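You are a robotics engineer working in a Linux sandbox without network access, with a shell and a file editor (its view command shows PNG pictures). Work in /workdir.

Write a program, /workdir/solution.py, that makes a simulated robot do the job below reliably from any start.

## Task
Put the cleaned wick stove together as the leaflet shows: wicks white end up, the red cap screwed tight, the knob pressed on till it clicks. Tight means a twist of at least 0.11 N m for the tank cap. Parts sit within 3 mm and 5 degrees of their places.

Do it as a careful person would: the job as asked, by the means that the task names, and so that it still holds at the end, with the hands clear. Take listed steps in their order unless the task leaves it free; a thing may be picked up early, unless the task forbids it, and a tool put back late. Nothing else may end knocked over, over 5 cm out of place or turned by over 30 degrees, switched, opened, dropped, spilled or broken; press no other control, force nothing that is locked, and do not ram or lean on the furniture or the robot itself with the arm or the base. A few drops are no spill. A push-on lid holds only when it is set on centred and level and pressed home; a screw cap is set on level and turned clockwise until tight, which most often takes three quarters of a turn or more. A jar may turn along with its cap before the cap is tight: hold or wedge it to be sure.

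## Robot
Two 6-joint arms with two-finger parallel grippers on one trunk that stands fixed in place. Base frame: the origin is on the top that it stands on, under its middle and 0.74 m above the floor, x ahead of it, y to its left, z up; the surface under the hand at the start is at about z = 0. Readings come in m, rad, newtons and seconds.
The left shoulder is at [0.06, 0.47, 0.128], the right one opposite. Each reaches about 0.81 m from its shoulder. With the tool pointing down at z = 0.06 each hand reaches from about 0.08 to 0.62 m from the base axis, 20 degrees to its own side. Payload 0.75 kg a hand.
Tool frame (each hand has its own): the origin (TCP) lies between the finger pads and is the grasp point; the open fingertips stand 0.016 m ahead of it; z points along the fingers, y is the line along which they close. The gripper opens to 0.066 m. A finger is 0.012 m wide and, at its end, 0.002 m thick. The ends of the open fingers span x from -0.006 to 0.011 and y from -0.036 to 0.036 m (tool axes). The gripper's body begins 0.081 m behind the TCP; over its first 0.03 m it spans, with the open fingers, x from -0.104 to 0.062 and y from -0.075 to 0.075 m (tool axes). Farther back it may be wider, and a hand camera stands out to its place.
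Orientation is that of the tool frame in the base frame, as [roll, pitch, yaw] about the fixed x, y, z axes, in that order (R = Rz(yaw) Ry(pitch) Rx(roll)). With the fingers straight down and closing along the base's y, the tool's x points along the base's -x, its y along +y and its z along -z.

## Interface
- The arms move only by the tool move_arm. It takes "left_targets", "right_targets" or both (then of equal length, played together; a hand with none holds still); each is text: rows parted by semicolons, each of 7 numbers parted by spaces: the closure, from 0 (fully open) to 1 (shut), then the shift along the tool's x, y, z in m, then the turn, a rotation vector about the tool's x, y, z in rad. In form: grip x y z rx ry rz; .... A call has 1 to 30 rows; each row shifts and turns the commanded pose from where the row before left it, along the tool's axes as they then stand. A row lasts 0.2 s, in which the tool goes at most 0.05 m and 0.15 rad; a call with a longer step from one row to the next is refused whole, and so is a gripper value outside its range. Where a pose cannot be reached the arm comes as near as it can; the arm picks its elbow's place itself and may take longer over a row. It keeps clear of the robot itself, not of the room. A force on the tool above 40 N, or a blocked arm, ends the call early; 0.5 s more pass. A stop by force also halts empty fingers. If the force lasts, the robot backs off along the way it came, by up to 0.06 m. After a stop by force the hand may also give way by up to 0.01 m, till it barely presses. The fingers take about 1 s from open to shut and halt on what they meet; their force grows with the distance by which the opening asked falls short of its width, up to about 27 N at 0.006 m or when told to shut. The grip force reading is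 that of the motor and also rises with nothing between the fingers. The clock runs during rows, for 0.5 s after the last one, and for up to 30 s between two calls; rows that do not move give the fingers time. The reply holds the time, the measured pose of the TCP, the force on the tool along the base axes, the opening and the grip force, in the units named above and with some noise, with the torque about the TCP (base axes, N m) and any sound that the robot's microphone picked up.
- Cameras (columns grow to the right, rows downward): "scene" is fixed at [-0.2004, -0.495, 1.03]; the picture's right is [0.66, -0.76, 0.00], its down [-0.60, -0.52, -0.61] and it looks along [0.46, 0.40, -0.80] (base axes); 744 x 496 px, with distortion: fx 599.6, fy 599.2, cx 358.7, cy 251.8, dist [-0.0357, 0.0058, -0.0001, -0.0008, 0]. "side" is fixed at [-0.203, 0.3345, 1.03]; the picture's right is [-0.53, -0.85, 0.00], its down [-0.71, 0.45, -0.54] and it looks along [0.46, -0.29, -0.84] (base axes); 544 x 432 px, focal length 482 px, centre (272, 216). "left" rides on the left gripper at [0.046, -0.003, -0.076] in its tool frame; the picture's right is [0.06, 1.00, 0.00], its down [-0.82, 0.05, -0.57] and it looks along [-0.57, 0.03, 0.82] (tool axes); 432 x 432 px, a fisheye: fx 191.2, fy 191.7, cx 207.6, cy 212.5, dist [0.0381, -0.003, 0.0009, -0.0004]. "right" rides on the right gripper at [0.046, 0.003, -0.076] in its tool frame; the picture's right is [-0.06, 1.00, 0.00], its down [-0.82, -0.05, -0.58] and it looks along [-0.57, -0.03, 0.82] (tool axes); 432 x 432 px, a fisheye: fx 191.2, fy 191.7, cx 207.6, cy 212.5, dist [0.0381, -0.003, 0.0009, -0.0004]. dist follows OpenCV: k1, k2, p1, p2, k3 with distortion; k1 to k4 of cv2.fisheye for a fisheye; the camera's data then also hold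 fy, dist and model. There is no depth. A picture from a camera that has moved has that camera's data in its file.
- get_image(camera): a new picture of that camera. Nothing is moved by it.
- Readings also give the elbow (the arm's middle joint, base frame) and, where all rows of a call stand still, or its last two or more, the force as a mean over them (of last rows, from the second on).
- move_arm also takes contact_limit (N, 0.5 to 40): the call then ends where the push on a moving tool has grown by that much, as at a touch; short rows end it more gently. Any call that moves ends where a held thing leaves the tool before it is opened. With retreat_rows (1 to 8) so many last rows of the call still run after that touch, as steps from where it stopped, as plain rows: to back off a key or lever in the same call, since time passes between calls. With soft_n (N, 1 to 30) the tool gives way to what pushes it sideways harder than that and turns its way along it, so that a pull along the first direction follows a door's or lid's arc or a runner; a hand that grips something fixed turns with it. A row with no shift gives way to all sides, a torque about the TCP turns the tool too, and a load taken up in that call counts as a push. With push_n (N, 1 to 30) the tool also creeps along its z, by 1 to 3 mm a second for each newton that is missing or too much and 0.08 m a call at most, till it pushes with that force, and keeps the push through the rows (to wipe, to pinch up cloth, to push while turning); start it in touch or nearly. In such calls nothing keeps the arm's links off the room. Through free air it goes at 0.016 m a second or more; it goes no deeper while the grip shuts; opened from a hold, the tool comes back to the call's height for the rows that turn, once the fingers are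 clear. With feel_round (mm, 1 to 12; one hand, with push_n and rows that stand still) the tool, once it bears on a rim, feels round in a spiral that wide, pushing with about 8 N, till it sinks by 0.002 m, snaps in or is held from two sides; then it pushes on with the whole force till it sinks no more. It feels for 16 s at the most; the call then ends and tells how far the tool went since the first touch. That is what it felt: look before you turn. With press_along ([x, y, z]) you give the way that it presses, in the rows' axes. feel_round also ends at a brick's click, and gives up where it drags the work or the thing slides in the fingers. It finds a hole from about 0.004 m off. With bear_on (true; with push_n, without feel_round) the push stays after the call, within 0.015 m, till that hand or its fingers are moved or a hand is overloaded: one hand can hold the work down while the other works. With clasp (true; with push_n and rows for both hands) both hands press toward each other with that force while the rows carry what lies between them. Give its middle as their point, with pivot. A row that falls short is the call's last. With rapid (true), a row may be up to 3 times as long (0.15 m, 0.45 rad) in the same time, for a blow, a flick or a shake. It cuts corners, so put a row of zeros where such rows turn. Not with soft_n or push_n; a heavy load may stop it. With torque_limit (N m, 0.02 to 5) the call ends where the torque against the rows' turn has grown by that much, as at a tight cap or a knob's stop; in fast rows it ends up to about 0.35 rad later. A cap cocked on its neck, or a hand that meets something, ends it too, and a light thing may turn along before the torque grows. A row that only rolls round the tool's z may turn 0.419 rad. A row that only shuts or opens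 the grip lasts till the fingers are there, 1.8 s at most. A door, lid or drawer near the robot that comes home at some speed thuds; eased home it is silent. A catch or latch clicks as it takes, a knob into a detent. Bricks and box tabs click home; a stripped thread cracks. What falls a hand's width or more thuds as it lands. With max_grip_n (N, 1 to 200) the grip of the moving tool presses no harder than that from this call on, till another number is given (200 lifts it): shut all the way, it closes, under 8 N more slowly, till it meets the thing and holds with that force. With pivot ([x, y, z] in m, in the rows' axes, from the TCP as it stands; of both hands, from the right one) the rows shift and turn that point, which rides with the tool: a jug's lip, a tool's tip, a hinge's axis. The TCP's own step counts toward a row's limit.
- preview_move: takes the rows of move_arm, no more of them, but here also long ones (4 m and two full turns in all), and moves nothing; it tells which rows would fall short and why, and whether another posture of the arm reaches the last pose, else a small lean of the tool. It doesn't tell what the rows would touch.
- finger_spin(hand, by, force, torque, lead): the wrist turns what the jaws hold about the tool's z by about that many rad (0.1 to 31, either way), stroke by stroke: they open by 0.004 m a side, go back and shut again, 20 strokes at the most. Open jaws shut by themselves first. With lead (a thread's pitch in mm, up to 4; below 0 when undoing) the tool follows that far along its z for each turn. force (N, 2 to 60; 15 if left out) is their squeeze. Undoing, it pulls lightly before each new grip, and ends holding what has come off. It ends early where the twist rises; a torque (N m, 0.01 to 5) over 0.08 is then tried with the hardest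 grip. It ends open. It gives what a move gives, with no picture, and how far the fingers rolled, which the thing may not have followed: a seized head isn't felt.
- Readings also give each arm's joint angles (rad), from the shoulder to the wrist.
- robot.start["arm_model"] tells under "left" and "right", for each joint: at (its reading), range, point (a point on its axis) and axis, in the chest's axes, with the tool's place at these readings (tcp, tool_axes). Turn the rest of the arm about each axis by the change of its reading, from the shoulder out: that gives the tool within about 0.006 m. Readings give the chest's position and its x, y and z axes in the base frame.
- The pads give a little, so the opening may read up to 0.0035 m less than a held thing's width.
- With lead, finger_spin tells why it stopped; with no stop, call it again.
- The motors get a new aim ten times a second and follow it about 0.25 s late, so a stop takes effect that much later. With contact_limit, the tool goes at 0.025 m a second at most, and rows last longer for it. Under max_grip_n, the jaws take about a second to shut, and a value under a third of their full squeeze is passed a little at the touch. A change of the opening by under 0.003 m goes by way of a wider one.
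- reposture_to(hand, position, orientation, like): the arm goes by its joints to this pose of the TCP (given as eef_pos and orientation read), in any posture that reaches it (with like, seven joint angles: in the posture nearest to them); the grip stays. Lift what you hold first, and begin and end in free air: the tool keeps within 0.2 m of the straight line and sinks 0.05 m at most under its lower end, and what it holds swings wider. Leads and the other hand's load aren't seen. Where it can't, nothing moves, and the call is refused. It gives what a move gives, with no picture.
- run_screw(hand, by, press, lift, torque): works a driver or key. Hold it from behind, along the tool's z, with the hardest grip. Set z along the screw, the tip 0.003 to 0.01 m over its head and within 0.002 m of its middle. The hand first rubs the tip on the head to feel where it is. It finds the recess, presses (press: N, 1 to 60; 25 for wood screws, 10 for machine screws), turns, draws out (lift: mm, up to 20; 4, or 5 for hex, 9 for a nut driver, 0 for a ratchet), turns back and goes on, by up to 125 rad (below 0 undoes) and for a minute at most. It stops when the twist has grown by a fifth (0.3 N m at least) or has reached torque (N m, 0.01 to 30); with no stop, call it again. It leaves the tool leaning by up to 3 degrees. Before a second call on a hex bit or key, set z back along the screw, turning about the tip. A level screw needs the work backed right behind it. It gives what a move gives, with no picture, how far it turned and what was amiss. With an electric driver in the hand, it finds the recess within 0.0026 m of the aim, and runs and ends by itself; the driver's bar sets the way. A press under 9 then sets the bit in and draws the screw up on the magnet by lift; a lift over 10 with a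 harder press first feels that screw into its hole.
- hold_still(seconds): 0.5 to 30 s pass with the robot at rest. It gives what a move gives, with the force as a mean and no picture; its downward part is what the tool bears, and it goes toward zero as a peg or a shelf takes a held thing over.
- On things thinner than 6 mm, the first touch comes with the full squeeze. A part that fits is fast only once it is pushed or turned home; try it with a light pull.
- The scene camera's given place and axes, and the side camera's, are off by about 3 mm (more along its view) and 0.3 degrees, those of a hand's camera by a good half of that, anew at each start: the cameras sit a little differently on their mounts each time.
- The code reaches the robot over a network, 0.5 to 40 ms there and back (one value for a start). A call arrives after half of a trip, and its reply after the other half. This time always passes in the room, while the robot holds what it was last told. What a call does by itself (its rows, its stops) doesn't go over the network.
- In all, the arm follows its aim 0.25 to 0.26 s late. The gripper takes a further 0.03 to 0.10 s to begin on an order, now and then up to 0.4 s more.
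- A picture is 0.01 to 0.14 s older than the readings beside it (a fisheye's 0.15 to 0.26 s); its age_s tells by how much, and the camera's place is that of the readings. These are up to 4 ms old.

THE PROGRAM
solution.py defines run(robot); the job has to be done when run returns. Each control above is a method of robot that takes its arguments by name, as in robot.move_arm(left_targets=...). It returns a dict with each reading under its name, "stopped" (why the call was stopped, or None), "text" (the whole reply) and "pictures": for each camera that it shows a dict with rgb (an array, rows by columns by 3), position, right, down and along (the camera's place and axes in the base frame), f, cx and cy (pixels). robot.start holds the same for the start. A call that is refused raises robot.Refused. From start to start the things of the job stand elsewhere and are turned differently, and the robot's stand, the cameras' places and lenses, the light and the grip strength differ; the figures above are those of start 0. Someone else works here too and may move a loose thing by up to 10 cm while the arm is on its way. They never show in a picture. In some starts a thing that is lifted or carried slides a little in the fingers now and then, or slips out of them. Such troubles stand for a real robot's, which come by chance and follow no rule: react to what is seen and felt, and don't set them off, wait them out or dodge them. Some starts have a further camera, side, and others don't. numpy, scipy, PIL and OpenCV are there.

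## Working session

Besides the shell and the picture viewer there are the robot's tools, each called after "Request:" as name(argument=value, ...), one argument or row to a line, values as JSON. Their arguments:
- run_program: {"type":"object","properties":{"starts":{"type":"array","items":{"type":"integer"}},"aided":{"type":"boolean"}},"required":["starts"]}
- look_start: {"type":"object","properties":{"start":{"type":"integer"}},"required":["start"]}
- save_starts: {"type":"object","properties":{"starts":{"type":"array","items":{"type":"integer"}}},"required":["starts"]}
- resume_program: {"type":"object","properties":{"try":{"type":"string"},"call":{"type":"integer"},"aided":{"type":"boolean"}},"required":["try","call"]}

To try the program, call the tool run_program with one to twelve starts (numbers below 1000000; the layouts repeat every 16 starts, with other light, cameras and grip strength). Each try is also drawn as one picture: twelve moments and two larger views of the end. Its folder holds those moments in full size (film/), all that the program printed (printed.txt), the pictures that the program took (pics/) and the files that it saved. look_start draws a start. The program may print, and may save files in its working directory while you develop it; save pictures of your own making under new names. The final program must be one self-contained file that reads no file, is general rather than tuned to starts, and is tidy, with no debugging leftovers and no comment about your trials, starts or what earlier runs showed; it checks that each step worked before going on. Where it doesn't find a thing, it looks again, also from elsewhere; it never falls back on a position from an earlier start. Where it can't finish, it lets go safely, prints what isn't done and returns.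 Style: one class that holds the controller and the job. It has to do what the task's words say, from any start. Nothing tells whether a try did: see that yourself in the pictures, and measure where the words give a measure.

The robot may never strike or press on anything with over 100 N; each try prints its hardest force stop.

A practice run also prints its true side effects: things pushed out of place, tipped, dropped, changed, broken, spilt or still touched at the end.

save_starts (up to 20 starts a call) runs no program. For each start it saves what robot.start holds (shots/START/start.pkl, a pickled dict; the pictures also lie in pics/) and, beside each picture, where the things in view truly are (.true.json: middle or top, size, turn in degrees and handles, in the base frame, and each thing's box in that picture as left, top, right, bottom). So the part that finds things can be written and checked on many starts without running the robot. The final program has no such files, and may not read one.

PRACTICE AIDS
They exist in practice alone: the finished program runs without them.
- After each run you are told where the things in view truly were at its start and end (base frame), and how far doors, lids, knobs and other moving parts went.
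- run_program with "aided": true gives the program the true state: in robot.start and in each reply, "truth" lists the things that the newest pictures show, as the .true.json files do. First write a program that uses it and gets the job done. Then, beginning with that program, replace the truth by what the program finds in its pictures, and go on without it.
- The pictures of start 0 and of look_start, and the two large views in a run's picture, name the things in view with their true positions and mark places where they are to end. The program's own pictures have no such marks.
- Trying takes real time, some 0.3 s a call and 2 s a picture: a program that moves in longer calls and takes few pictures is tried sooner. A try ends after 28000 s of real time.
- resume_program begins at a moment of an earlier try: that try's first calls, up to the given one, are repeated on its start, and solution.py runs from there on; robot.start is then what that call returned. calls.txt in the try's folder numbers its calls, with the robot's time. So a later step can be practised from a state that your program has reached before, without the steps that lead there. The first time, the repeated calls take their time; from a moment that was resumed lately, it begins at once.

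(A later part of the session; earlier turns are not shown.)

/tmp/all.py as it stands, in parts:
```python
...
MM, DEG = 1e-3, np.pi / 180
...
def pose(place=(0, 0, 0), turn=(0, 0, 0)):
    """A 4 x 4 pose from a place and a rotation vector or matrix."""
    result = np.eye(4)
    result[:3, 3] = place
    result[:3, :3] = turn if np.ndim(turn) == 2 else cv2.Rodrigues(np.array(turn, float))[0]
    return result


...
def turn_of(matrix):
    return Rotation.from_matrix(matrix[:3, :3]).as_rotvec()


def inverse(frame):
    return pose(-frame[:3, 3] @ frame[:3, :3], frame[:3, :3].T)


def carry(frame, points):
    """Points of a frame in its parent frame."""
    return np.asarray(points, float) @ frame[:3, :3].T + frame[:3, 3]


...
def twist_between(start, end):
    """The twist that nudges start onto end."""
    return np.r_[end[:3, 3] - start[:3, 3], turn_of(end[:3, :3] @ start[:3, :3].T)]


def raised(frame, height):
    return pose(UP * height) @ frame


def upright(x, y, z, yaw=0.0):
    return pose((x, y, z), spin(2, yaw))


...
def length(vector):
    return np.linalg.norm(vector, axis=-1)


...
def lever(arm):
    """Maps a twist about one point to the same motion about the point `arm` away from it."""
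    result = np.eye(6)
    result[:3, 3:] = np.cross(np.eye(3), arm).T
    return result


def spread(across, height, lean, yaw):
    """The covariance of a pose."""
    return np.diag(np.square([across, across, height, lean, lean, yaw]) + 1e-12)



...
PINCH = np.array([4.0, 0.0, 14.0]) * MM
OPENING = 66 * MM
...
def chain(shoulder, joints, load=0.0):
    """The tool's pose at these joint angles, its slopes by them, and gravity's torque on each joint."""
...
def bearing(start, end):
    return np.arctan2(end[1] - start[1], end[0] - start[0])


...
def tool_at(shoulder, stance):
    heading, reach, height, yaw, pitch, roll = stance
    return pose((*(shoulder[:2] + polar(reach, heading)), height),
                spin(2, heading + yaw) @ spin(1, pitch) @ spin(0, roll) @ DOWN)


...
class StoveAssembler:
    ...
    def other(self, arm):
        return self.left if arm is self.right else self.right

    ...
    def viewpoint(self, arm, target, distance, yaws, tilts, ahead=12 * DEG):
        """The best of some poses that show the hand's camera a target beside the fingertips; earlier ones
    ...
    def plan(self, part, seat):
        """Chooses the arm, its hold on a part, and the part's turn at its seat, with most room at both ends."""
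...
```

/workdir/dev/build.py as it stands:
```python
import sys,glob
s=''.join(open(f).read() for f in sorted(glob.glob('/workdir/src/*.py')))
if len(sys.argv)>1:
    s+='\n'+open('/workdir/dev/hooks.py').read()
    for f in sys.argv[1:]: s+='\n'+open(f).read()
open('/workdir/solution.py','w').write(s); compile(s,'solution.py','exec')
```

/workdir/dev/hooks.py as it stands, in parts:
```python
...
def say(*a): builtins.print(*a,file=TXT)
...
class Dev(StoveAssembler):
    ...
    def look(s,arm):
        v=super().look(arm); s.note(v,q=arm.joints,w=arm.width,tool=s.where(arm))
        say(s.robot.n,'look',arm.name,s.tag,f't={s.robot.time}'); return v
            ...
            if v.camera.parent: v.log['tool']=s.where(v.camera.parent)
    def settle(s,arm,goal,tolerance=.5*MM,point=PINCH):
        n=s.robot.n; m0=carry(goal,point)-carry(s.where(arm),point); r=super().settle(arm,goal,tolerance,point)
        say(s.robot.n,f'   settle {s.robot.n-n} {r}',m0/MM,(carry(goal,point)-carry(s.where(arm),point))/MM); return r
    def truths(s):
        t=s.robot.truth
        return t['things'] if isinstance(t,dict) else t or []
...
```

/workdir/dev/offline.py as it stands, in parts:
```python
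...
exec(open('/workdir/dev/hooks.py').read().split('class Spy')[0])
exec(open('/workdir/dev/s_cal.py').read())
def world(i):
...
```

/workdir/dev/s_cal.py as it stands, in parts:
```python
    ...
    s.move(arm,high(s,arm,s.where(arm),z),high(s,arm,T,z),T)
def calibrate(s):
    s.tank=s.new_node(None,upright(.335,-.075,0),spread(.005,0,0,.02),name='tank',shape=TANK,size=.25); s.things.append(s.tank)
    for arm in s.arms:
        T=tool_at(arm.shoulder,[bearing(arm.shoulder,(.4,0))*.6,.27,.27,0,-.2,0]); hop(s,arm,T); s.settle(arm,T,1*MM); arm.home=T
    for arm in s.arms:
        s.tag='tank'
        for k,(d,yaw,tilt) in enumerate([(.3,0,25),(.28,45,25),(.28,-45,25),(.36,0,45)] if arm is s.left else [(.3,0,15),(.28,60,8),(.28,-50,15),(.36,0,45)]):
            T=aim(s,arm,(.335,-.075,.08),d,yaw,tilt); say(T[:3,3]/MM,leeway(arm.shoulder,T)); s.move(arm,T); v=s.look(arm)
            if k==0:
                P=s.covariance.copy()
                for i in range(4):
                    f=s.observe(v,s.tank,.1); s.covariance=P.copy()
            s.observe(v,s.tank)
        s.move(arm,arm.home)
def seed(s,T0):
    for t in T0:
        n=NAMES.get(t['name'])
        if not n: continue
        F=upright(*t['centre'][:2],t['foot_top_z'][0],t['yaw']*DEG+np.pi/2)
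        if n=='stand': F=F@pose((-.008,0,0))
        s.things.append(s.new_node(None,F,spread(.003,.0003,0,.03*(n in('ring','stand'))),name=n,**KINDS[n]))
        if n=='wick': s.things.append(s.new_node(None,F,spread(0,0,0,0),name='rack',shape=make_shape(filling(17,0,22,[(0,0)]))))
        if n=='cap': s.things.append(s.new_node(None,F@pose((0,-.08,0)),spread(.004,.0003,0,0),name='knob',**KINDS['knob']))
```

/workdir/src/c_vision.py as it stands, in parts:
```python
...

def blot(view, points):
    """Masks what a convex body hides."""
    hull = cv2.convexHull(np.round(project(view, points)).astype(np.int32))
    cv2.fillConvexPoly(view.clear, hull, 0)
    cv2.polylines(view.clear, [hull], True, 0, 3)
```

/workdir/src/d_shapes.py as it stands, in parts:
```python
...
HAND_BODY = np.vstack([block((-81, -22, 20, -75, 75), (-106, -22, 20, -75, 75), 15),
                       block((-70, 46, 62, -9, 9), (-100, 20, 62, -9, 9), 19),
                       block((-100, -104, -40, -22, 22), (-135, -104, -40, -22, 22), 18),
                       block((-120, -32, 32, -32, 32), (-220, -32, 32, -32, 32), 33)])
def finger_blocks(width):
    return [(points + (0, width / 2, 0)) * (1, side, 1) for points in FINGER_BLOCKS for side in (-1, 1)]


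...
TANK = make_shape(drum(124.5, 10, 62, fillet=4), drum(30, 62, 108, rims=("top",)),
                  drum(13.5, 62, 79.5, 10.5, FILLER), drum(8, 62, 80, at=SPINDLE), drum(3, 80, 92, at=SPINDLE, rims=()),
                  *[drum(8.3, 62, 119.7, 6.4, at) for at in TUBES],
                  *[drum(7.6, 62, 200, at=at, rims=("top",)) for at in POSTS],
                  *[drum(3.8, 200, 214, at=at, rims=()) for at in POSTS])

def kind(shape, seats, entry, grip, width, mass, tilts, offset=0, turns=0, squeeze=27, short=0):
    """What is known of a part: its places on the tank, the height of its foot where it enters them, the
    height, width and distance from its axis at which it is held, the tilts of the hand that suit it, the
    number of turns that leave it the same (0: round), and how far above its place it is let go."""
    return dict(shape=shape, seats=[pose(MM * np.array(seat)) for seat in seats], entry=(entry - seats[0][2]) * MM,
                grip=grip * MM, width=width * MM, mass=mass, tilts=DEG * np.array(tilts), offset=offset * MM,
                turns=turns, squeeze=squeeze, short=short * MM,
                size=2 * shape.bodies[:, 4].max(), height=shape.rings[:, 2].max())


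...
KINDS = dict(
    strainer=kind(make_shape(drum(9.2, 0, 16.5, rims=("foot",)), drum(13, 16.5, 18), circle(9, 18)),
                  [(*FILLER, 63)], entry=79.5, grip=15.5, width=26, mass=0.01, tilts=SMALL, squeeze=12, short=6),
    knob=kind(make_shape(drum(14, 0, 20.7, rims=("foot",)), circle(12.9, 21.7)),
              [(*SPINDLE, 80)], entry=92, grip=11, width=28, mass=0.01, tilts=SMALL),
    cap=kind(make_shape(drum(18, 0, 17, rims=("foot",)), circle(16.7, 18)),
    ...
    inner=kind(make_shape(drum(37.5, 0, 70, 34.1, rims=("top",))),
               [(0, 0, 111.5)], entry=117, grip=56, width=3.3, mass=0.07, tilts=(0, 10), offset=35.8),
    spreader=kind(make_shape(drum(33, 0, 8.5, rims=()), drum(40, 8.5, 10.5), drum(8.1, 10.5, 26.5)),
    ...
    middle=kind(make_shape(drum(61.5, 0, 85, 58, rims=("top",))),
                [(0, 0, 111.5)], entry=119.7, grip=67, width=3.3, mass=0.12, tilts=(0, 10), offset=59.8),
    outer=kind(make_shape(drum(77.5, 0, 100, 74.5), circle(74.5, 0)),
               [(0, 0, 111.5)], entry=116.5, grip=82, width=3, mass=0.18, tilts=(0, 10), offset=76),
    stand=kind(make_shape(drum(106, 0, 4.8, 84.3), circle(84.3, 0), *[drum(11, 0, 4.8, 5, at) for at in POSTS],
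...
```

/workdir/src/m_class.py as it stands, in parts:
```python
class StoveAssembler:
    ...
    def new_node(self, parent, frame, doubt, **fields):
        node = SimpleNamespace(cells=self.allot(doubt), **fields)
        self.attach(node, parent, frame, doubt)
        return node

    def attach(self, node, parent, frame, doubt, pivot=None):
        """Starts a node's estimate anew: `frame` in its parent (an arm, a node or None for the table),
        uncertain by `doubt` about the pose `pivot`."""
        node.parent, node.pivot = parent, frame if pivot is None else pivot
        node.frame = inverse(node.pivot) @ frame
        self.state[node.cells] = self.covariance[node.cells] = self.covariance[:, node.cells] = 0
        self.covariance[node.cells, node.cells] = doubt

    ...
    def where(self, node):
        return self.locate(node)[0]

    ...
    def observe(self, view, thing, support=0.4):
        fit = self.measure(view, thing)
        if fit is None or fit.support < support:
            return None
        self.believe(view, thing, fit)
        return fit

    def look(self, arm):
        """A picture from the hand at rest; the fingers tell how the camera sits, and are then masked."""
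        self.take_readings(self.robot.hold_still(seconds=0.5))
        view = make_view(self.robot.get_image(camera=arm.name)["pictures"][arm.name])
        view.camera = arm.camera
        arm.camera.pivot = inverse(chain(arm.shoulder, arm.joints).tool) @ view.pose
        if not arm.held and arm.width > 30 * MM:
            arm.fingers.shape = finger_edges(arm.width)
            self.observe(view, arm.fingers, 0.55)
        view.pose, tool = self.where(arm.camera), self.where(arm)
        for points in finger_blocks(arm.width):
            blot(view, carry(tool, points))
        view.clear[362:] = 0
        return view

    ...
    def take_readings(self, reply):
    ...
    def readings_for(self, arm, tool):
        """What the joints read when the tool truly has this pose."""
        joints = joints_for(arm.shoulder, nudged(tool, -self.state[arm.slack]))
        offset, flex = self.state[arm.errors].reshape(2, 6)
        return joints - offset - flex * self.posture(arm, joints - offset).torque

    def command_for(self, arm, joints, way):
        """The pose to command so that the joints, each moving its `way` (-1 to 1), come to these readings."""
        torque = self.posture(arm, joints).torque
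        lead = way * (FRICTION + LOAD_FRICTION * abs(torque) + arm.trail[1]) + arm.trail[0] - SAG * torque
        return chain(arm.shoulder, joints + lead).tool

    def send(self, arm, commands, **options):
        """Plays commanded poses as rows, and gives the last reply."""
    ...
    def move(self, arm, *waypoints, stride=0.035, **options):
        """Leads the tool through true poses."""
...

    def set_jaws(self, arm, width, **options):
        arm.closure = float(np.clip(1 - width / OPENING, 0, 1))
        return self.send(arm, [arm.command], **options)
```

View /workdir/v/a.png

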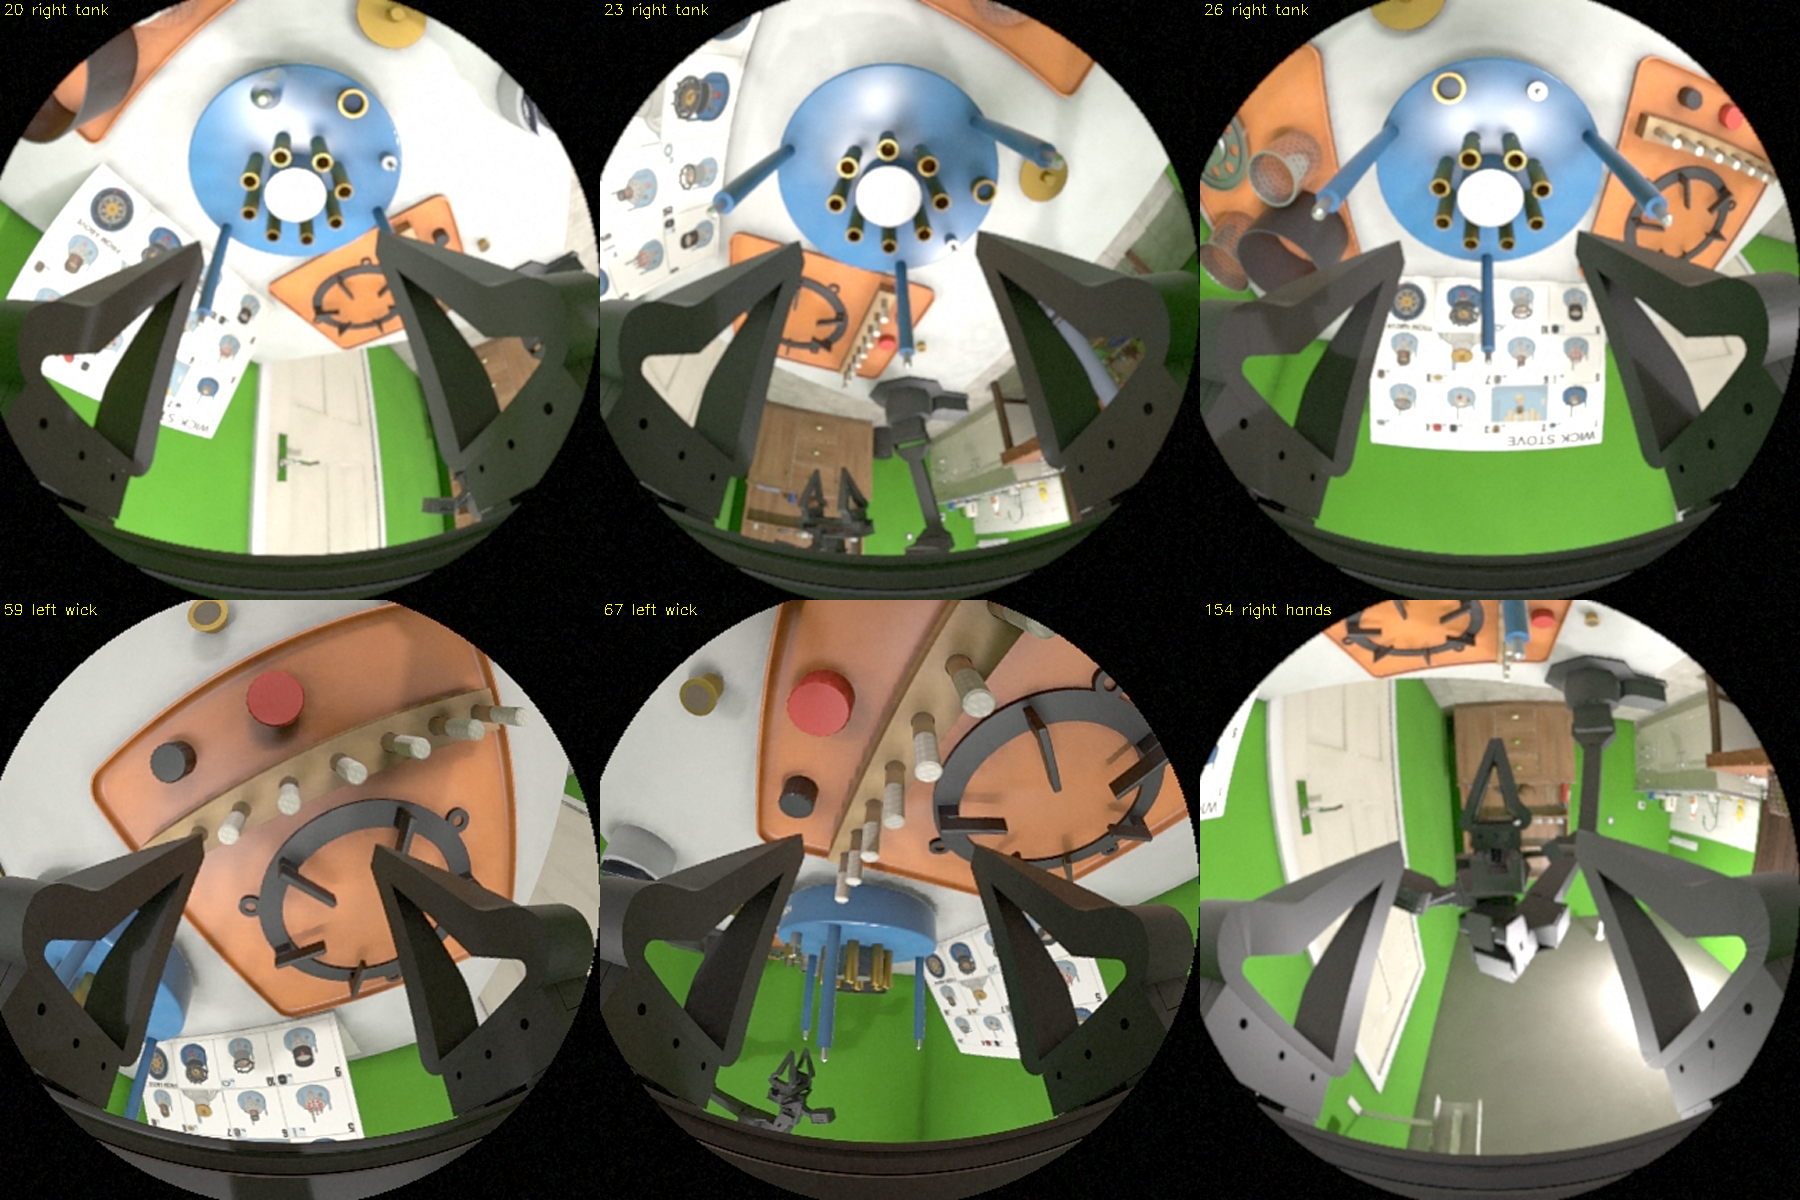

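View /workdir/v/b.png

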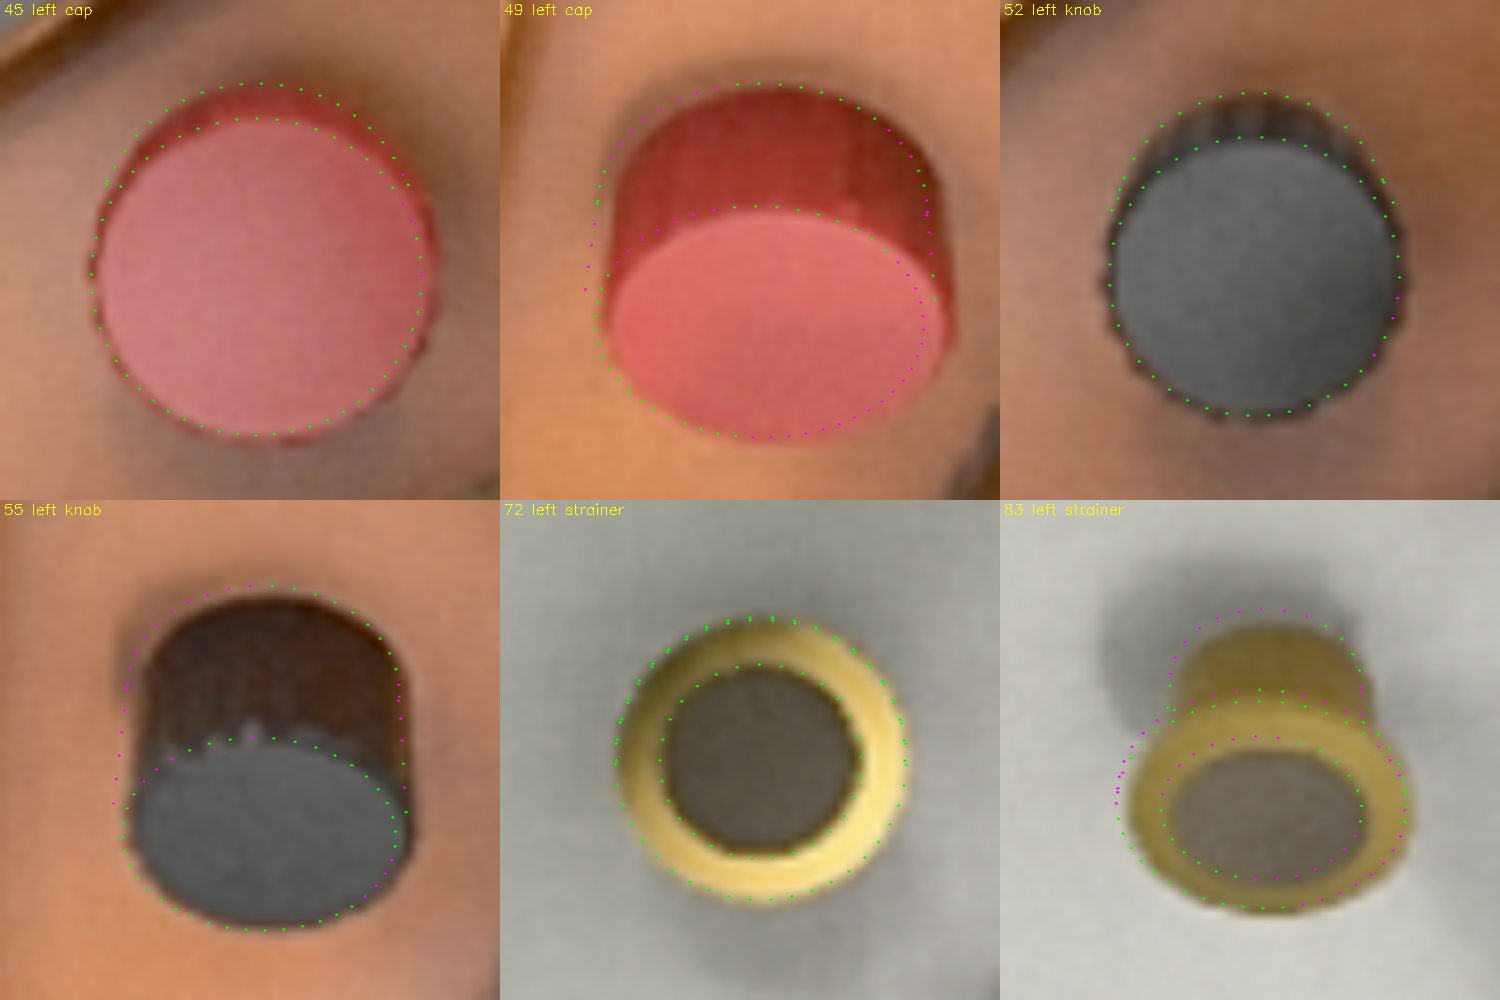

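```bash
cd /workdir && python3 - <<'E'
p='src/m_class.py'; s=open(p).read()
a=s.index('    def settle('); b=s.index('    def set_jaws')
s=s[:a]+'''    def step_joints(self, arm, joints):
        """A small, exact move of the joints, from which their friction is learnt."""
        way = np.sign(joints - arm.joints) * (abs(joints - arm.joints) > 0.4e-3)
        command = self.command_for(arm, joints, way)
        try:
            self.take_readings(self.robot.reposture_to(
                hand=arm.name, position=command[:3, 3].tolist(),
                orientation=Rotation.from_matrix(command[:3, :3]).as_euler("xyz").tolist(),
                like=np.insert(arm.joints * (1 if arm is self.right else (-1, 1, 1, -1, 1, -1)), 2, 0).tolist()))
            arm.command = command
        except self.robot.Refused:
            self.send(arm, [command])
        return np.array([abs(way), way]) * np.clip(joints - arm.joints, -0.01, 0.01)

    def shifted_joints(self, arm, point, shift):
        """The readings that shift a point of the tool while the wrist's joints stay."""
        slopes = lever(self.where(arm)[:3, :3] @ point) @ chain(arm.shoulder, arm.joints).slopes
        return arm.joints + np.r_[np.linalg.solve(slopes[:3, :3], shift), 0, 0, 0]

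    def settle(self, arm, goal, tolerance=0.5 * MM, point=PINCH):
        """Works off what friction left of a move in free air, till a point of the tool is at its place."""
        for attempt in range(9):
            tool = self.where(arm)
            miss = carry(goal, point) - carry(tool, point)
            aligned = length(twist_between(tool, goal)[3:] * (0.5, 0.5, 1)) < 0.4 * DEG * tolerance / (0.5 * MM)
            if aligned and length(miss * (1, 1, 0.4)) < tolerance * (1 + attempt / 10):
                return True
            joints = self.shifted_joints(arm, point, miss) if aligned else self.readings_for(arm, goal)
            arm.trail += 0.3 * self.step_joints(arm, joints)
        return False

'''+s[b:]
s=s.replace('''        view.pose, tool = self.where(arm.camera), self.where(arm)
        for points in finger_blocks(arm.width):
            blot(view, carry(tool, points))
''','''        view.pose = self.where(arm.camera)
        for hand in self.arms:
            for points in finger_blocks(hand.width) + [HAND_BODY] * (hand is not arm):
                blot(view, carry(self.where(hand), points))
''')
open(p,'w').write(s)
p='src/c_vision.py'; s=open(p).read()
s=s.replace('''

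def blot(view, points):
    """Masks what a convex body hides."""
''','''
def blot(view, points):
    """Masks what a convex body before the camera hides."""
    if (points.mean(0) - view.pose[:3, 3]) @ view.pose[:3, 2] < 0:
        return
''')
open(p,'w').write(s)
E
cat > src/p_job.py <<'E'

    # ------------------------------------------------------------ handling parts

    def park(self, arm):
        heading = 0.5 * bearing(arm.shoulder, (0.4, 0))
        self.travel(arm, tool_at(arm.shoulder, (heading, 0.27, 0.27, 0, -0.2, 0)))

    def watch_tank(self, arm):
        """Puts a hand where it sees the other hand's work on the tank from the side."""
        target = carry(self.where(self.tank), (-0.02, 0, 0.11))
        side = 1 if arm is self.left else -1
        yaws = bearing(arm.shoulder, target) + side * DEG * np.array([25, 32, 18, 10])
        goal, _ = self.viewpoint(arm, target, 0.3, yaws, DEG * np.array([50, 40]))
        if length(twist_between(self.where(arm), goal)) > 0.05:
            self.travel(arm, goal)

    def tool_for(self, arm, frame):
        """The pose of the tool that gives what it holds this pose."""
        return frame @ inverse(self.where(arm.held)) @ self.where(arm)

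    def inspect(self, arm, part):
        view = self.look(arm)
        self.observe(view, self.tank)
        return self.observe(view, part, 0.3)

    def take(self, part, plan):
        arm = plan.arm
        clear = part.height - part.grip + 8 * MM

        def grasp(height):
            return raised(self.where(part) @ plan.hold, height)

        if length((grasp(0) - self.where(self.other(arm)))[:2, 3]) < 0.25:
            self.park(self.other(arm))
        arm.closure = 1 - min(part.width + 20 * MM, OPENING) / OPENING
        self.travel(arm, grasp(clear + 20 * MM))
        self.inspect(arm, part)
        self.move(arm, grasp(clear))
        self.settle(arm, grasp(clear), 1.5 * MM)
        self.inspect(arm, part)
        self.move(arm, grasp(0), stride=0.012)
        self.settle(arm, grasp(0), 0.8 * MM)
        self.inspect(arm, part)
        self.set_jaws(arm, 0, max_grip_n=part.squeeze)
        self.closed(arm, part)
        arm.held = part
        self.attach(part, arm, inverse(self.where(arm)) @ self.where(part), spread(1 * MM, 1 * MM, 2 * DEG, 2 * DEG), pose(PINCH))
        self.inspect(arm, part)
        self.move(arm, raised(self.where(arm), 0.04), stride=0.012)
        self.attach(part, arm, inverse(self.where(arm)) @ self.where(part), spread(1 * MM, 1 * MM, 3 * DEG, 2 * DEG), pose(PINCH))
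        self.inspect(arm, part)
        self.lifted_up(arm, part, plan)

    def insert(self, part, plan):
        arm, helper = plan.arm, self.other(plan.arm)

        def goal(height):
            return self.tool_for(arm, raised(self.where(self.tank) @ plan.seat, height))

        def foot():
            return (inverse(self.where(arm)) @ self.where(part))[:3, 3]

        self.watch_tank(helper)
        self.travel(arm, goal(part.clear + 25 * MM))
        for attempt in range(3):
            self.attach(part, arm, inverse(self.where(arm)) @ self.where(part), spread(1 * MM, 1 * MM, 2 * DEG, 1 * DEG), pose(PINCH))
            for hand in arm, helper:
                self.inspect(hand, part)
            self.move(arm, goal(part.entry + 7 * MM), stride=0.012)
            self.settle(arm, goal(part.entry + 6 * MM), point=foot())
            for hand in arm, helper:
                self.inspect(hand, part)
            self.settle(arm, goal(part.entry + 2.5 * MM), point=foot())
            for height in (-0.5 * MM, -4 * MM):
                shift = carry(goal(part.entry + height), foot()) - self.where(part)[:3, 3]
                self.step_joints(arm, self.shifted_joints(arm, foot(), shift))
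                self.report(part, plan)
            self.move(arm, goal(max(part.short - 2 * MM, part.entry - 10 * MM)), stride=0.004)
            self.report(part, plan)
            if self.where(arm)[2, 3] < goal(part.entry - 3 * MM)[2, 3]:
                break
            self.move(arm, goal(part.entry + 15 * MM), stride=0.012)
        self.move(arm, goal(part.short - 2 * MM), stride=0.008)
        self.report(part, plan)

    def let_go(self, part, plan):
        arm = plan.arm
        self.attach(part, self.tank, plan.seat, spread(1 * MM, 3 * MM, 1 * DEG, 1 * DEG))
        arm.held = None
        self.set_jaws(arm, part.width + 12 * MM)
        self.move(arm, raised(self.where(arm), part.height - part.grip + 20 * MM), stride=0.015)
        for hand in self.arms:
            self.inspect(hand, part)
        self.report(part, plan)
E
python3 - <<'E'
p='/workdir/dev/hooks.py'; s=open(p).read()
s=s.replace("    def truths(s):",'''    def closed(s,arm,part): say(s.robot.n,f'   closed w={arm.width/MM:.1f}')
    def lifted_up(s,arm,part,plan):
        d=inverse(pose(PINCH))@inverse(s.where(arm))@s.where(part)@plan.hold@pose(PINCH); say(s.robot.n,f'   inhand w={arm.width/MM:.1f}',d[:3,3]/MM,turn_of(d)/DEG)
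    def report(s,part,plan):
        d=twist_between(s.where(s.tank)@plan.seat,s.where(part)); say(s.robot.n,'   at',part.name,d[:3]/MM,d[3:]/DEG,f'entry {part.entry/MM:.1f} F',plan.arm.force,'T',plan.arm.torque*100)
    def travel(s,arm,goal):
        r=super().travel(arm,goal); say(s.robot.n,'travel',arm.name,goal[:3,3]/MM,f'cost {s.route_cost:.2f}'); return r
    def truths(s):''')
open(p,'w').write(s)
p='/workdir/dev/s_cal.py'; s=open(p).read()
a=s.index('def seed')
s='''def calibrate(s):
    s.tank=s.new_node(None,upright(.335,-.075,0),spread(.005,0,0,.02),name='tank',shape=TANK,size=.25); s.things.append(s.tank)
    seed(s,s.truths())
    for arm in s.arms[::-1]: s.park(arm)
    for arm in s.arms:
        s.tag='tank'; C=np.array((.335,-.075,.08))
        for k,(d,yaw,tilt) in enumerate([(.32,0,25),(.29,45,25),(.29,-45,25)] if arm is s.left else [(.32,0,15),(.29,60,8),(.29,-50,15)]):
            T,c=s.viewpoint(arm,C,d,[bearing(arm.shoulder,C)+yaw*DEG],[tilt*DEG]); s.travel(arm,T); v=s.look(arm)
            if k==0:
                P=s.covariance.copy()
                for i in range(4):
                    f=s.observe(v,s.tank,.1); s.covariance=P.copy()
            s.observe(v,s.tank)
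        s.park(arm)
'''+s[a:]
open(p,'w').write(s)
p='/workdir/src/d_shapes.py'; s=open(p).read()
s=s.replace("squeeze=27, short=0):","squeeze=27, short=0, clear=0):").replace("short=short * MM,","short=short * MM, clear=(max(clear, entry) - seats[0][2]) * MM,")
s=s.replace("offset=35.8)","offset=35.8, clear=148)").replace("offset=59.8)","offset=59.8, clear=200)").replace("offset=76)","offset=76, clear=200)")
open(p,'w').write(s)
E
cat > dev/s2.py <<'E'
def script(s):
    calibrate(s)
    for name in ['strainer','knob','cap','ring','wick','inner','spreader','middle','outer','stand']:
        K=KINDS[name]
        parts=sorted([t for t in s.things if t.name==name],key=lambda t:s.where(t)[1,3])
        seats=sorted(K['seats'],key=lambda S:-length((s.where(s.tank)@S)[:3,3]-s.left.shoulder))
        for t,S in list(zip(parts,seats))[::3]:
            s.tag=name; p=s.plan(t,S); say('=====',name,p.arm.name,p.tilt/DEG,p.cost)
            s.take(t,p); s.insert(t,p); s.let_go(t,p)
    for a in s.arms: s.park(a)
E
python3 dev/build.py dev/s_cal.py dev/s2.py
```

```text
(no output)
```

Request:
run_program(
  starts=[3],
  aided=true,
)

```text
start 3: the program ran to its end; ended at 578 s after 557 calls; force stops 0; side effects: none; picture: runs/011_start3/film.png
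truly, at the start (base frame, m): fuel strainer middle [0.135, 0.236, 0.009], turned -169.0 degrees; burner ring middle [0.246, -0.493, 0.024], turned -94.0 degrees; stove wick middle [0.263, 0.367, 0.038], turned -90.0 degrees; stove wick middle [0.263, 0.332, 0.038], turned -90.0 degrees; stove wick middle [0.263, 0.297, 0.038], turned -90.0 degrees; stove wick middle [0.263, 0.262, 0.038], turned -90.0 degrees; stove wick middle [0.263, 0.227, 0.038], turned -90.0 degrees; stove wick middle [0.263, 0.192, 0.038], turned -90.0 degrees; stove wick middle [0.263, 0.157, 0.038], turned -90.0 degrees; stove wick middle [0.263, 0.122, 0.038], turned -90.0 degrees; inner sleeve middle [0.305, -0.333, 0.039], turned -94.0 degrees; middle sleeve middle [0.431, -0.528, 0.047], turned -94.0 degrees; outer sleeve middle [0.431, -0.372, 0.054], turned -94.0 degrees; flame spreader middle [0.137, -0.161, 0.014], turned -46.0 degrees; pot stand middle [0.413, 0.245, 0.02], turned -90.0 degrees; tank cap middle [0.21, 0.245, 0.013], turned -90.0 degrees
truly, at the end (base frame, m): fuel strainer middle [0.239, -0.113, 0.073], turned -180.0 degrees; burner ring middle [0.336, -0.075, 0.128], turned -45.0 degrees; stove wick middle [0.263, 0.368, 0.038], turned -90.0 degrees; stove wick middle [0.29, -0.057, 0.114], turned -118.0 degrees; stove wick middle [0.263, 0.298, 0.038], turned -90.0 degrees; stove wick middle [0.263, 0.263, 0.038], turned -90.0 degrees; stove wick middle [0.379, -0.056, 0.114], turned -90.0 degrees; stove wick middle [0.262, 0.193, 0.038], turned -90.0 degrees; stove wick middle [0.262, 0.158, 0.038], turned -90.0 degrees; stove wick middle [0.353, -0.12, 0.114], turned -90.0 degrees; inner sleeve middle [0.336, -0.075, 0.147], turned -59.0 degrees; middle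 sleeve middle [0.335, -0.075, 0.155], turned -60.0 degrees; outer sleeve middle [0.336, -0.076, 0.162], turned -42.0 degrees; flame spreader middle [0.335, -0.075, 0.188], turned -61.0 degrees; pot stand middle [0.345, -0.075, 0.216], turned -89.0 degrees; tank cap middle [0.238, -0.113, 0.087], turned -120.0 degrees
```

```bash
cd /workdir; grep -E "=====|closed|inhand|   at |>>|REFUSED|cpu|offsets" runs/011_start3/say.txt | cut -c1-200
```

```text
===== strainer left 20.0 0.3082975862011327
33    closed w=24.8
38    inhand w=24.8 [-1.2 -0.0 -0.6] [0.0 -0.3 0.4]
59    at strainer [-0.1 -0.6 18.7] [0.2 0.3 -0.2] entry 16.5 F [-0.7 1.0 1.5] T [14.0 1.0 1.0]
60    at strainer [-0.1 -0.2 12.1] [0.7 0.4 -0.1] entry 16.5 F [-0.6 2.4 0.6] T [-16.0 -5.0 2.0]
61    at strainer [0.7 0.0 8.4] [-0.2 0.0 0.1] entry 16.5 F [4.4 -7.9 0.4] T [9.0 4.0 1.0]
62    at strainer [0.7 -0.6 6.1] [-0.3 -0.1 0.1] entry 16.5 F [-0.5 3.4 5.9] T [0.0 9.0 -3.0]
68    at strainer [0.6 0.1 1.1] [0.4 0.7 0.0] entry 16.5 F [0.0 0.1 -2.3] T [-14.0 0.0 1.0]
===== knob left 0.0 0.2938572546162126
78    closed w=26.5
83    inhand w=26.5 [-1.3 0.4 0.3] [-0.2 1.2 -0.0]
97    at knob [-0.1 -0.5 14.4] [0.3 0.5 -0.1] entry 12.0 F [-0.5 1.1 1.1] T [13.0 3.0 0.0]
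98    at knob [-0.2 0.8 6.6] [1.2 0.7 -0.0] entry 12.0 F [-2.6 7.3 -2.1] T [-11.0 -4.0 1.0]
99    at knob [0.3 -0.1 3.8] [-0.3 -0.3 0.0] entry 12.0 F [2.3 -7.2 1.1] T [12.0 6.0 3.0]
100   >> move_arm None heard: snap
100    at knob [0.1 0.0 -0.2] [0.0 -0.0 0.0] entry 12.0 F [-1.8 7.4 1.4] T [12.0 15.0 2.0]
106    at knob [0.1 -0.0 -1.0] [0.3 0.2 0.0] entry 12.0 F [-3.8 5.4 -1.9] T [-9.0 -6.0 -2.0]
===== cap left 29.999999999999996 0.3795561063029773
119    closed w=35.1
124    inhand w=35.1 [-0.8 0.1 -0.8] [-0.3 0.6 0.1]
140    at cap [-0.0 0.3 13.7] [0.5 -0.2 0.1] entry 13.0 F [-1.3 4.0 0.3] T [13.0 4.0 -1.0]
141    at cap [0.1 0.4 9.9] [0.8 -0.1 0.2] entry 13.0 F [-2.6 6.4 1.8] T [1.0 11.0 2.0]
142    at cap [0.3 0.1 9.8] [-0.5 -0.3 0.0] entry 13.0 F [-1.8 4.7 7.8] T [30.0 3.0 4.0]
143    at cap [0.6 -1.0 9.4] [-0.9 -0.3 -0.1] entry 13.0 F [-2.9 10.4 12.7] T [22.0 4.0 4.0]
149    at cap [0.5 -0.6 9.3] [-0.3 -1.1 0.0] entry 13.0 F [-0.2 -2.4 -1.7] T [-10.0 -3.0 -4.0]
===== ring right 0.0 0.20414232469593085
160    closed w=27.3
165    inhand w=27.3 [-3.3 -0.6 0.5] [-1.8 -9.1 -0.5]
182    at ring [-0.6 -0.7 9.8] [-0.4 0.5 0.2] entry 11.7 F [-1.2 -1.4 -1.1] T [6.0 4.0 3.0]
183    at ring [0.3 -0.1 7.6] [-0.5 0.4 0.3] entry 11.7 F [-3.2 -3.5 -3.5] T [-11.0 5.0 2.0]
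184    at ring [0.4 0.5 1.7] [0.0 0.1 0.1] entry 11.7 F [4.8 8.0 -0.5] T [-8.0 11.0 3.0]
185    at ring [0.4 0.2 0.7] [0.3 -0.2 -0.0] entry 11.7 F [5.3 6.6 2.0] T [-9.0 21.0 3.0]
191    at ring [0.6 0.2 0.6] [0.2 -0.0 -0.2] entry 11.7 F [-3.5 -5.8 -1.6] T [6.0 -9.0 -2.0]
===== wick right 20.0 0.416181280808708
202    closed w=9.8
207    inhand w=9.8 [-3.2 -0.3 -2.7] [-0.3 -0.1 0.1]
225    at wick [-0.1 0.9 59.6] [-0.2 0.1 -0.1] entry 57.7 F [-0.6 -0.7 1.4] T [-4.0 8.0 -2.0]
226    at wick [0.2 -0.8 54.6] [-0.7 0.4 0.0] entry 57.7 F [0.7 0.8 1.5] T [-9.0 5.0 2.0]
227    at wick [0.7 0.7 50.1] [0.0 -0.2 0.1] entry 57.7 F [3.2 3.4 1.2] T [-13.0 8.0 3.0]
228    at wick [1.8 2.3 17.6] [1.0 -0.8 -0.3] entry 57.7 F [-4.8 -5.4 15.4] T [-18.0 12.0 1.0]
234    at wick [0.1 0.2 2.0] [-0.2 0.1 -0.0] entry 57.7 F [-0.5 -0.3 -1.6] T [6.0 -11.0 -3.0]
===== wick left 25.0 0.35553196390399083
246    closed w=9.8
251    inhand w=9.8 [-1.0 0.5 -0.3] [-0.2 -0.2 -0.3]
272    at wick [0.5 -0.7 57.7] [0.0 0.1 0.1] entry 57.7 F [-0.3 0.6 0.6] T [0.0 5.0 0.0]
273    at wick [0.4 -0.8 54.1] [0.3 0.2 0.1] entry 57.7 F [-0.9 1.5 -1.0] T [-5.0 -1.0 0.0]
274    at wick [1.0 -1.5 48.4] [-0.3 -0.2 0.2] entry 57.7 F [5.2 -8.7 2.5] T [16.0 8.0 -2.0]
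275    at wick [2.1 -3.2 17.6] [-1.1 -0.7 -0.1] entry 57.7 F [1.3 -0.1 7.7] T [10.0 15.0 2.0]
281    at wick [0.7 0.2 2.2] [-0.0 0.6 0.0] entry 57.7 F [-4.2 5.9 -1.6] T [-15.0 -1.0 1.0]
===== wick left 20.0 0.35578142907189003
295    closed w=9.9
300    inhand w=9.9 [-1.1 -0.4 -0.1] [0.2 -2.0 -0.4]
317    at wick [0.7 -0.5 56.6] [0.0 0.1 -0.0] entry 57.7 F [-0.9 3.4 -0.8] T [0.0 6.0 2.0]
318    at wick [0.4 -0.5 54.9] [0.1 0.2 -0.0] entry 57.7 F [-1.3 3.3 0.9] T [-3.0 2.0 0.0]
319    at wick [1.1 -2.4 51.0] [-0.5 -0.4 -0.2] entry 57.7 F [2.7 -7.2 1.7] T [20.0 3.0 0.0]
320    at wick [2.3 -5.0 23.4] [-1.7 -0.8 -0.0] entry 57.7 F [-2.6 6.1 17.1] T [20.0 12.0 1.0]
326    at wick [0.0 0.1 0.8] [-0.1 0.1 0.0] entry 57.7 F [-2.7 5.5 -2.7] T [-15.0 0.0 0.0]
===== inner right 0.0 0.2282314089968941
338    closed w=2.4
343    inhand w=2.4 [0.1 -0.2 -1.0] [0.1 -0.3 -0.4]
357    at inner [0.7 0.2 4.2] [-0.6 0.6 -0.3] entry 5.5 F [-5.2 -4.1 -3.6] T [11.0 -4.0 -3.0]
358    at inner [0.3 -0.0 1.5] [-0.8 0.8 -0.2] entry 5.5 F [1.1 0.8 1.8] T [-9.0 8.0 2.0]
359    at inner [1.1 0.7 0.8] [0.3 -0.2 0.1] entry 5.5 F [4.8 4.9 1.5] T [-8.0 11.0 2.0]
360    at inner [1.4 0.9 0.6] [0.4 -0.4 0.1] entry 5.5 F [0.1 -0.7 4.8] T [-14.0 23.0 2.0]
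366    at inner [0.5 0.7 0.8] [0.1 0.8 -0.0] entry 5.5 F [-4.0 -4.2 -2.6] T [13.0 -2.0 4.0]
===== spreader right 0.0 0.2425287753315962
378    closed w=16.8
383    inhand w=16.8 [1.1 -0.0 -0.6] [1.1 -2.0 0.1]
401    at spreader [0.4 0.1 7.3] [-0.4 0.4 0.1] entry 8.5 F [-1.1 -0.5 -0.7] T [7.0 -5.0 1.0]
402    at spreader [-0.2 -0.3 2.2] [-1.1 0.9 0.1] entry 8.5 F [-2.9 -3.2 -1.4] T [8.0 -6.0 -2.0]
403    at spreader [0.8 0.1 1.0] [0.3 -0.4 -0.3] entry 8.5 F [4.3 7.4 2.1] T [-3.0 13.0 2.0]
404    at spreader [0.5 -0.4 0.5] [0.3 -0.2 -0.0] entry 8.5 F [2.3 2.2 9.7] T [-6.0 3.0 1.0]
410    at spreader [0.1 -0.2 0.8] [0.6 -0.2 -0.0] entry 8.5 F [-3.8 -5.8 -3.7] T [6.0 -9.0 -2.0]
===== middle right 0.0 0.2590689275841159
422    closed w=2.5
427    inhand w=2.5 [-0.0 0.3 -0.9] [-0.1 -0.2 0.5]
445    at middle [0.2 0.0 6.1] [-0.5 0.6 0.0] entry 8.2 F [-1.8 -4.6 -3.8] T [13.0 3.0 2.0]
446    at middle [0.4 0.5 4.4] [-0.6 0.7 0.1] entry 8.2 F [-0.9 -0.4 -0.8] T [-3.0 9.0 2.0]
447    at middle [1.1 1.6 1.7] [0.4 -0.0 0.1] entry 8.2 F [4.3 6.1 1.0] T [-4.0 13.0 2.0]
448    at middle [0.4 0.9 1.3] [0.4 -0.0 0.1] entry 8.2 F [3.4 6.1 0.3] T [-8.0 15.0 0.0]
454    at middle [-0.0 0.6 -0.3] [0.3 0.4 0.0] entry 8.2 F [-3.0 -6.0 -2.7] T [5.0 -10.0 2.0]
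===== outer right 0.0 0.24988513262546153
467    closed w=2.7
472    inhand w=2.6 [0.1 -0.1 0.6] [0.6 0.1 0.0]
495    at outer [0.1 0.5 4.1] [-0.3 -0.1 -0.0] entry 5.0 F [0.2 -1.0 -1.4] T [-4.0 -10.0 0.0]
496    at outer [0.2 -0.1 1.3] [-0.5 0.0 -0.1] entry 5.0 F [0.7 1.3 -0.2] T [-12.0 10.0 -3.0]
497    at outer [1.2 0.0 1.3] [0.5 -0.2 -0.2] entry 5.0 F [4.5 5.1 2.5] T [-26.0 10.0 1.0]
498    at outer [1.3 -0.5 0.2] [0.0 -0.3 -0.2] entry 5.0 F [-3.8 -3.4 -1.4] T [2.0 0.0 0.0]
504    at outer [0.2 0.1 1.0] [0.5 1.0 0.0] entry 5.0 F [-4.0 -5.1 -3.3] T [7.0 -8.0 1.0]
===== stand left 29.999999999999996 0.4219328989108739
519    closed w=51.7
524    inhand w=51.7 [0.8 0.9 0.5] [-0.3 0.1 0.3]
546    at stand [-0.2 0.6 15.9] [0.6 -0.0 -0.4] entry 16.0 F [-0.7 -2.5 -1.4] T [27.0 -3.0 -1.0]
547    at stand [-0.3 0.0 10.0] [1.2 0.3 -0.5] entry 16.0 F [-2.0 2.9 -3.9] T [34.0 1.0 3.0]
548    at stand [0.3 -0.3 6.7] [-0.1 -0.1 -0.1] entry 16.0 F [2.9 -10.0 -0.3] T [38.0 8.0 6.0]
549    at stand [0.2 -0.8 4.0] [-0.8 -0.3 0.1] entry 16.0 F [2.9 -10.3 1.1] T [18.0 -4.0 -2.0]
555    at stand [0.1 -0.2 -0.1] [-0.1 0.2 0.2] entry 16.0 F [-2.4 3.7 -2.3] T [-10.0 2.0 -7.0]
left offsets [-0.0 0.6 -0.5 0.1 0.5 -1.2] flex [0.0 -0.3 -0.8 -9.8 -4.8 -0.0] cam [-0.7 -0.9 -0.3 -2.2 5.5 -2.7] trail [0.3 -3.2 -1.5 0.2 -1.0 -6.3 0.3 2.7 -4.1 -2.9 2.4 8.3]
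right offsets [0.8 0.5 -0.3 -1.6 -0.3 0.6] flex [0.0 -0.2 0.4 -8.8 -5.1 0.3] cam [0.1 0.4 2.1 1.1 -2.4 -0.3] trail [-0.0 0.4 -2.5 1.3 -0.0 0.4 2.3 0.1 -0.6 1.3 0.0 0.4]
cpu 41.185279316
```

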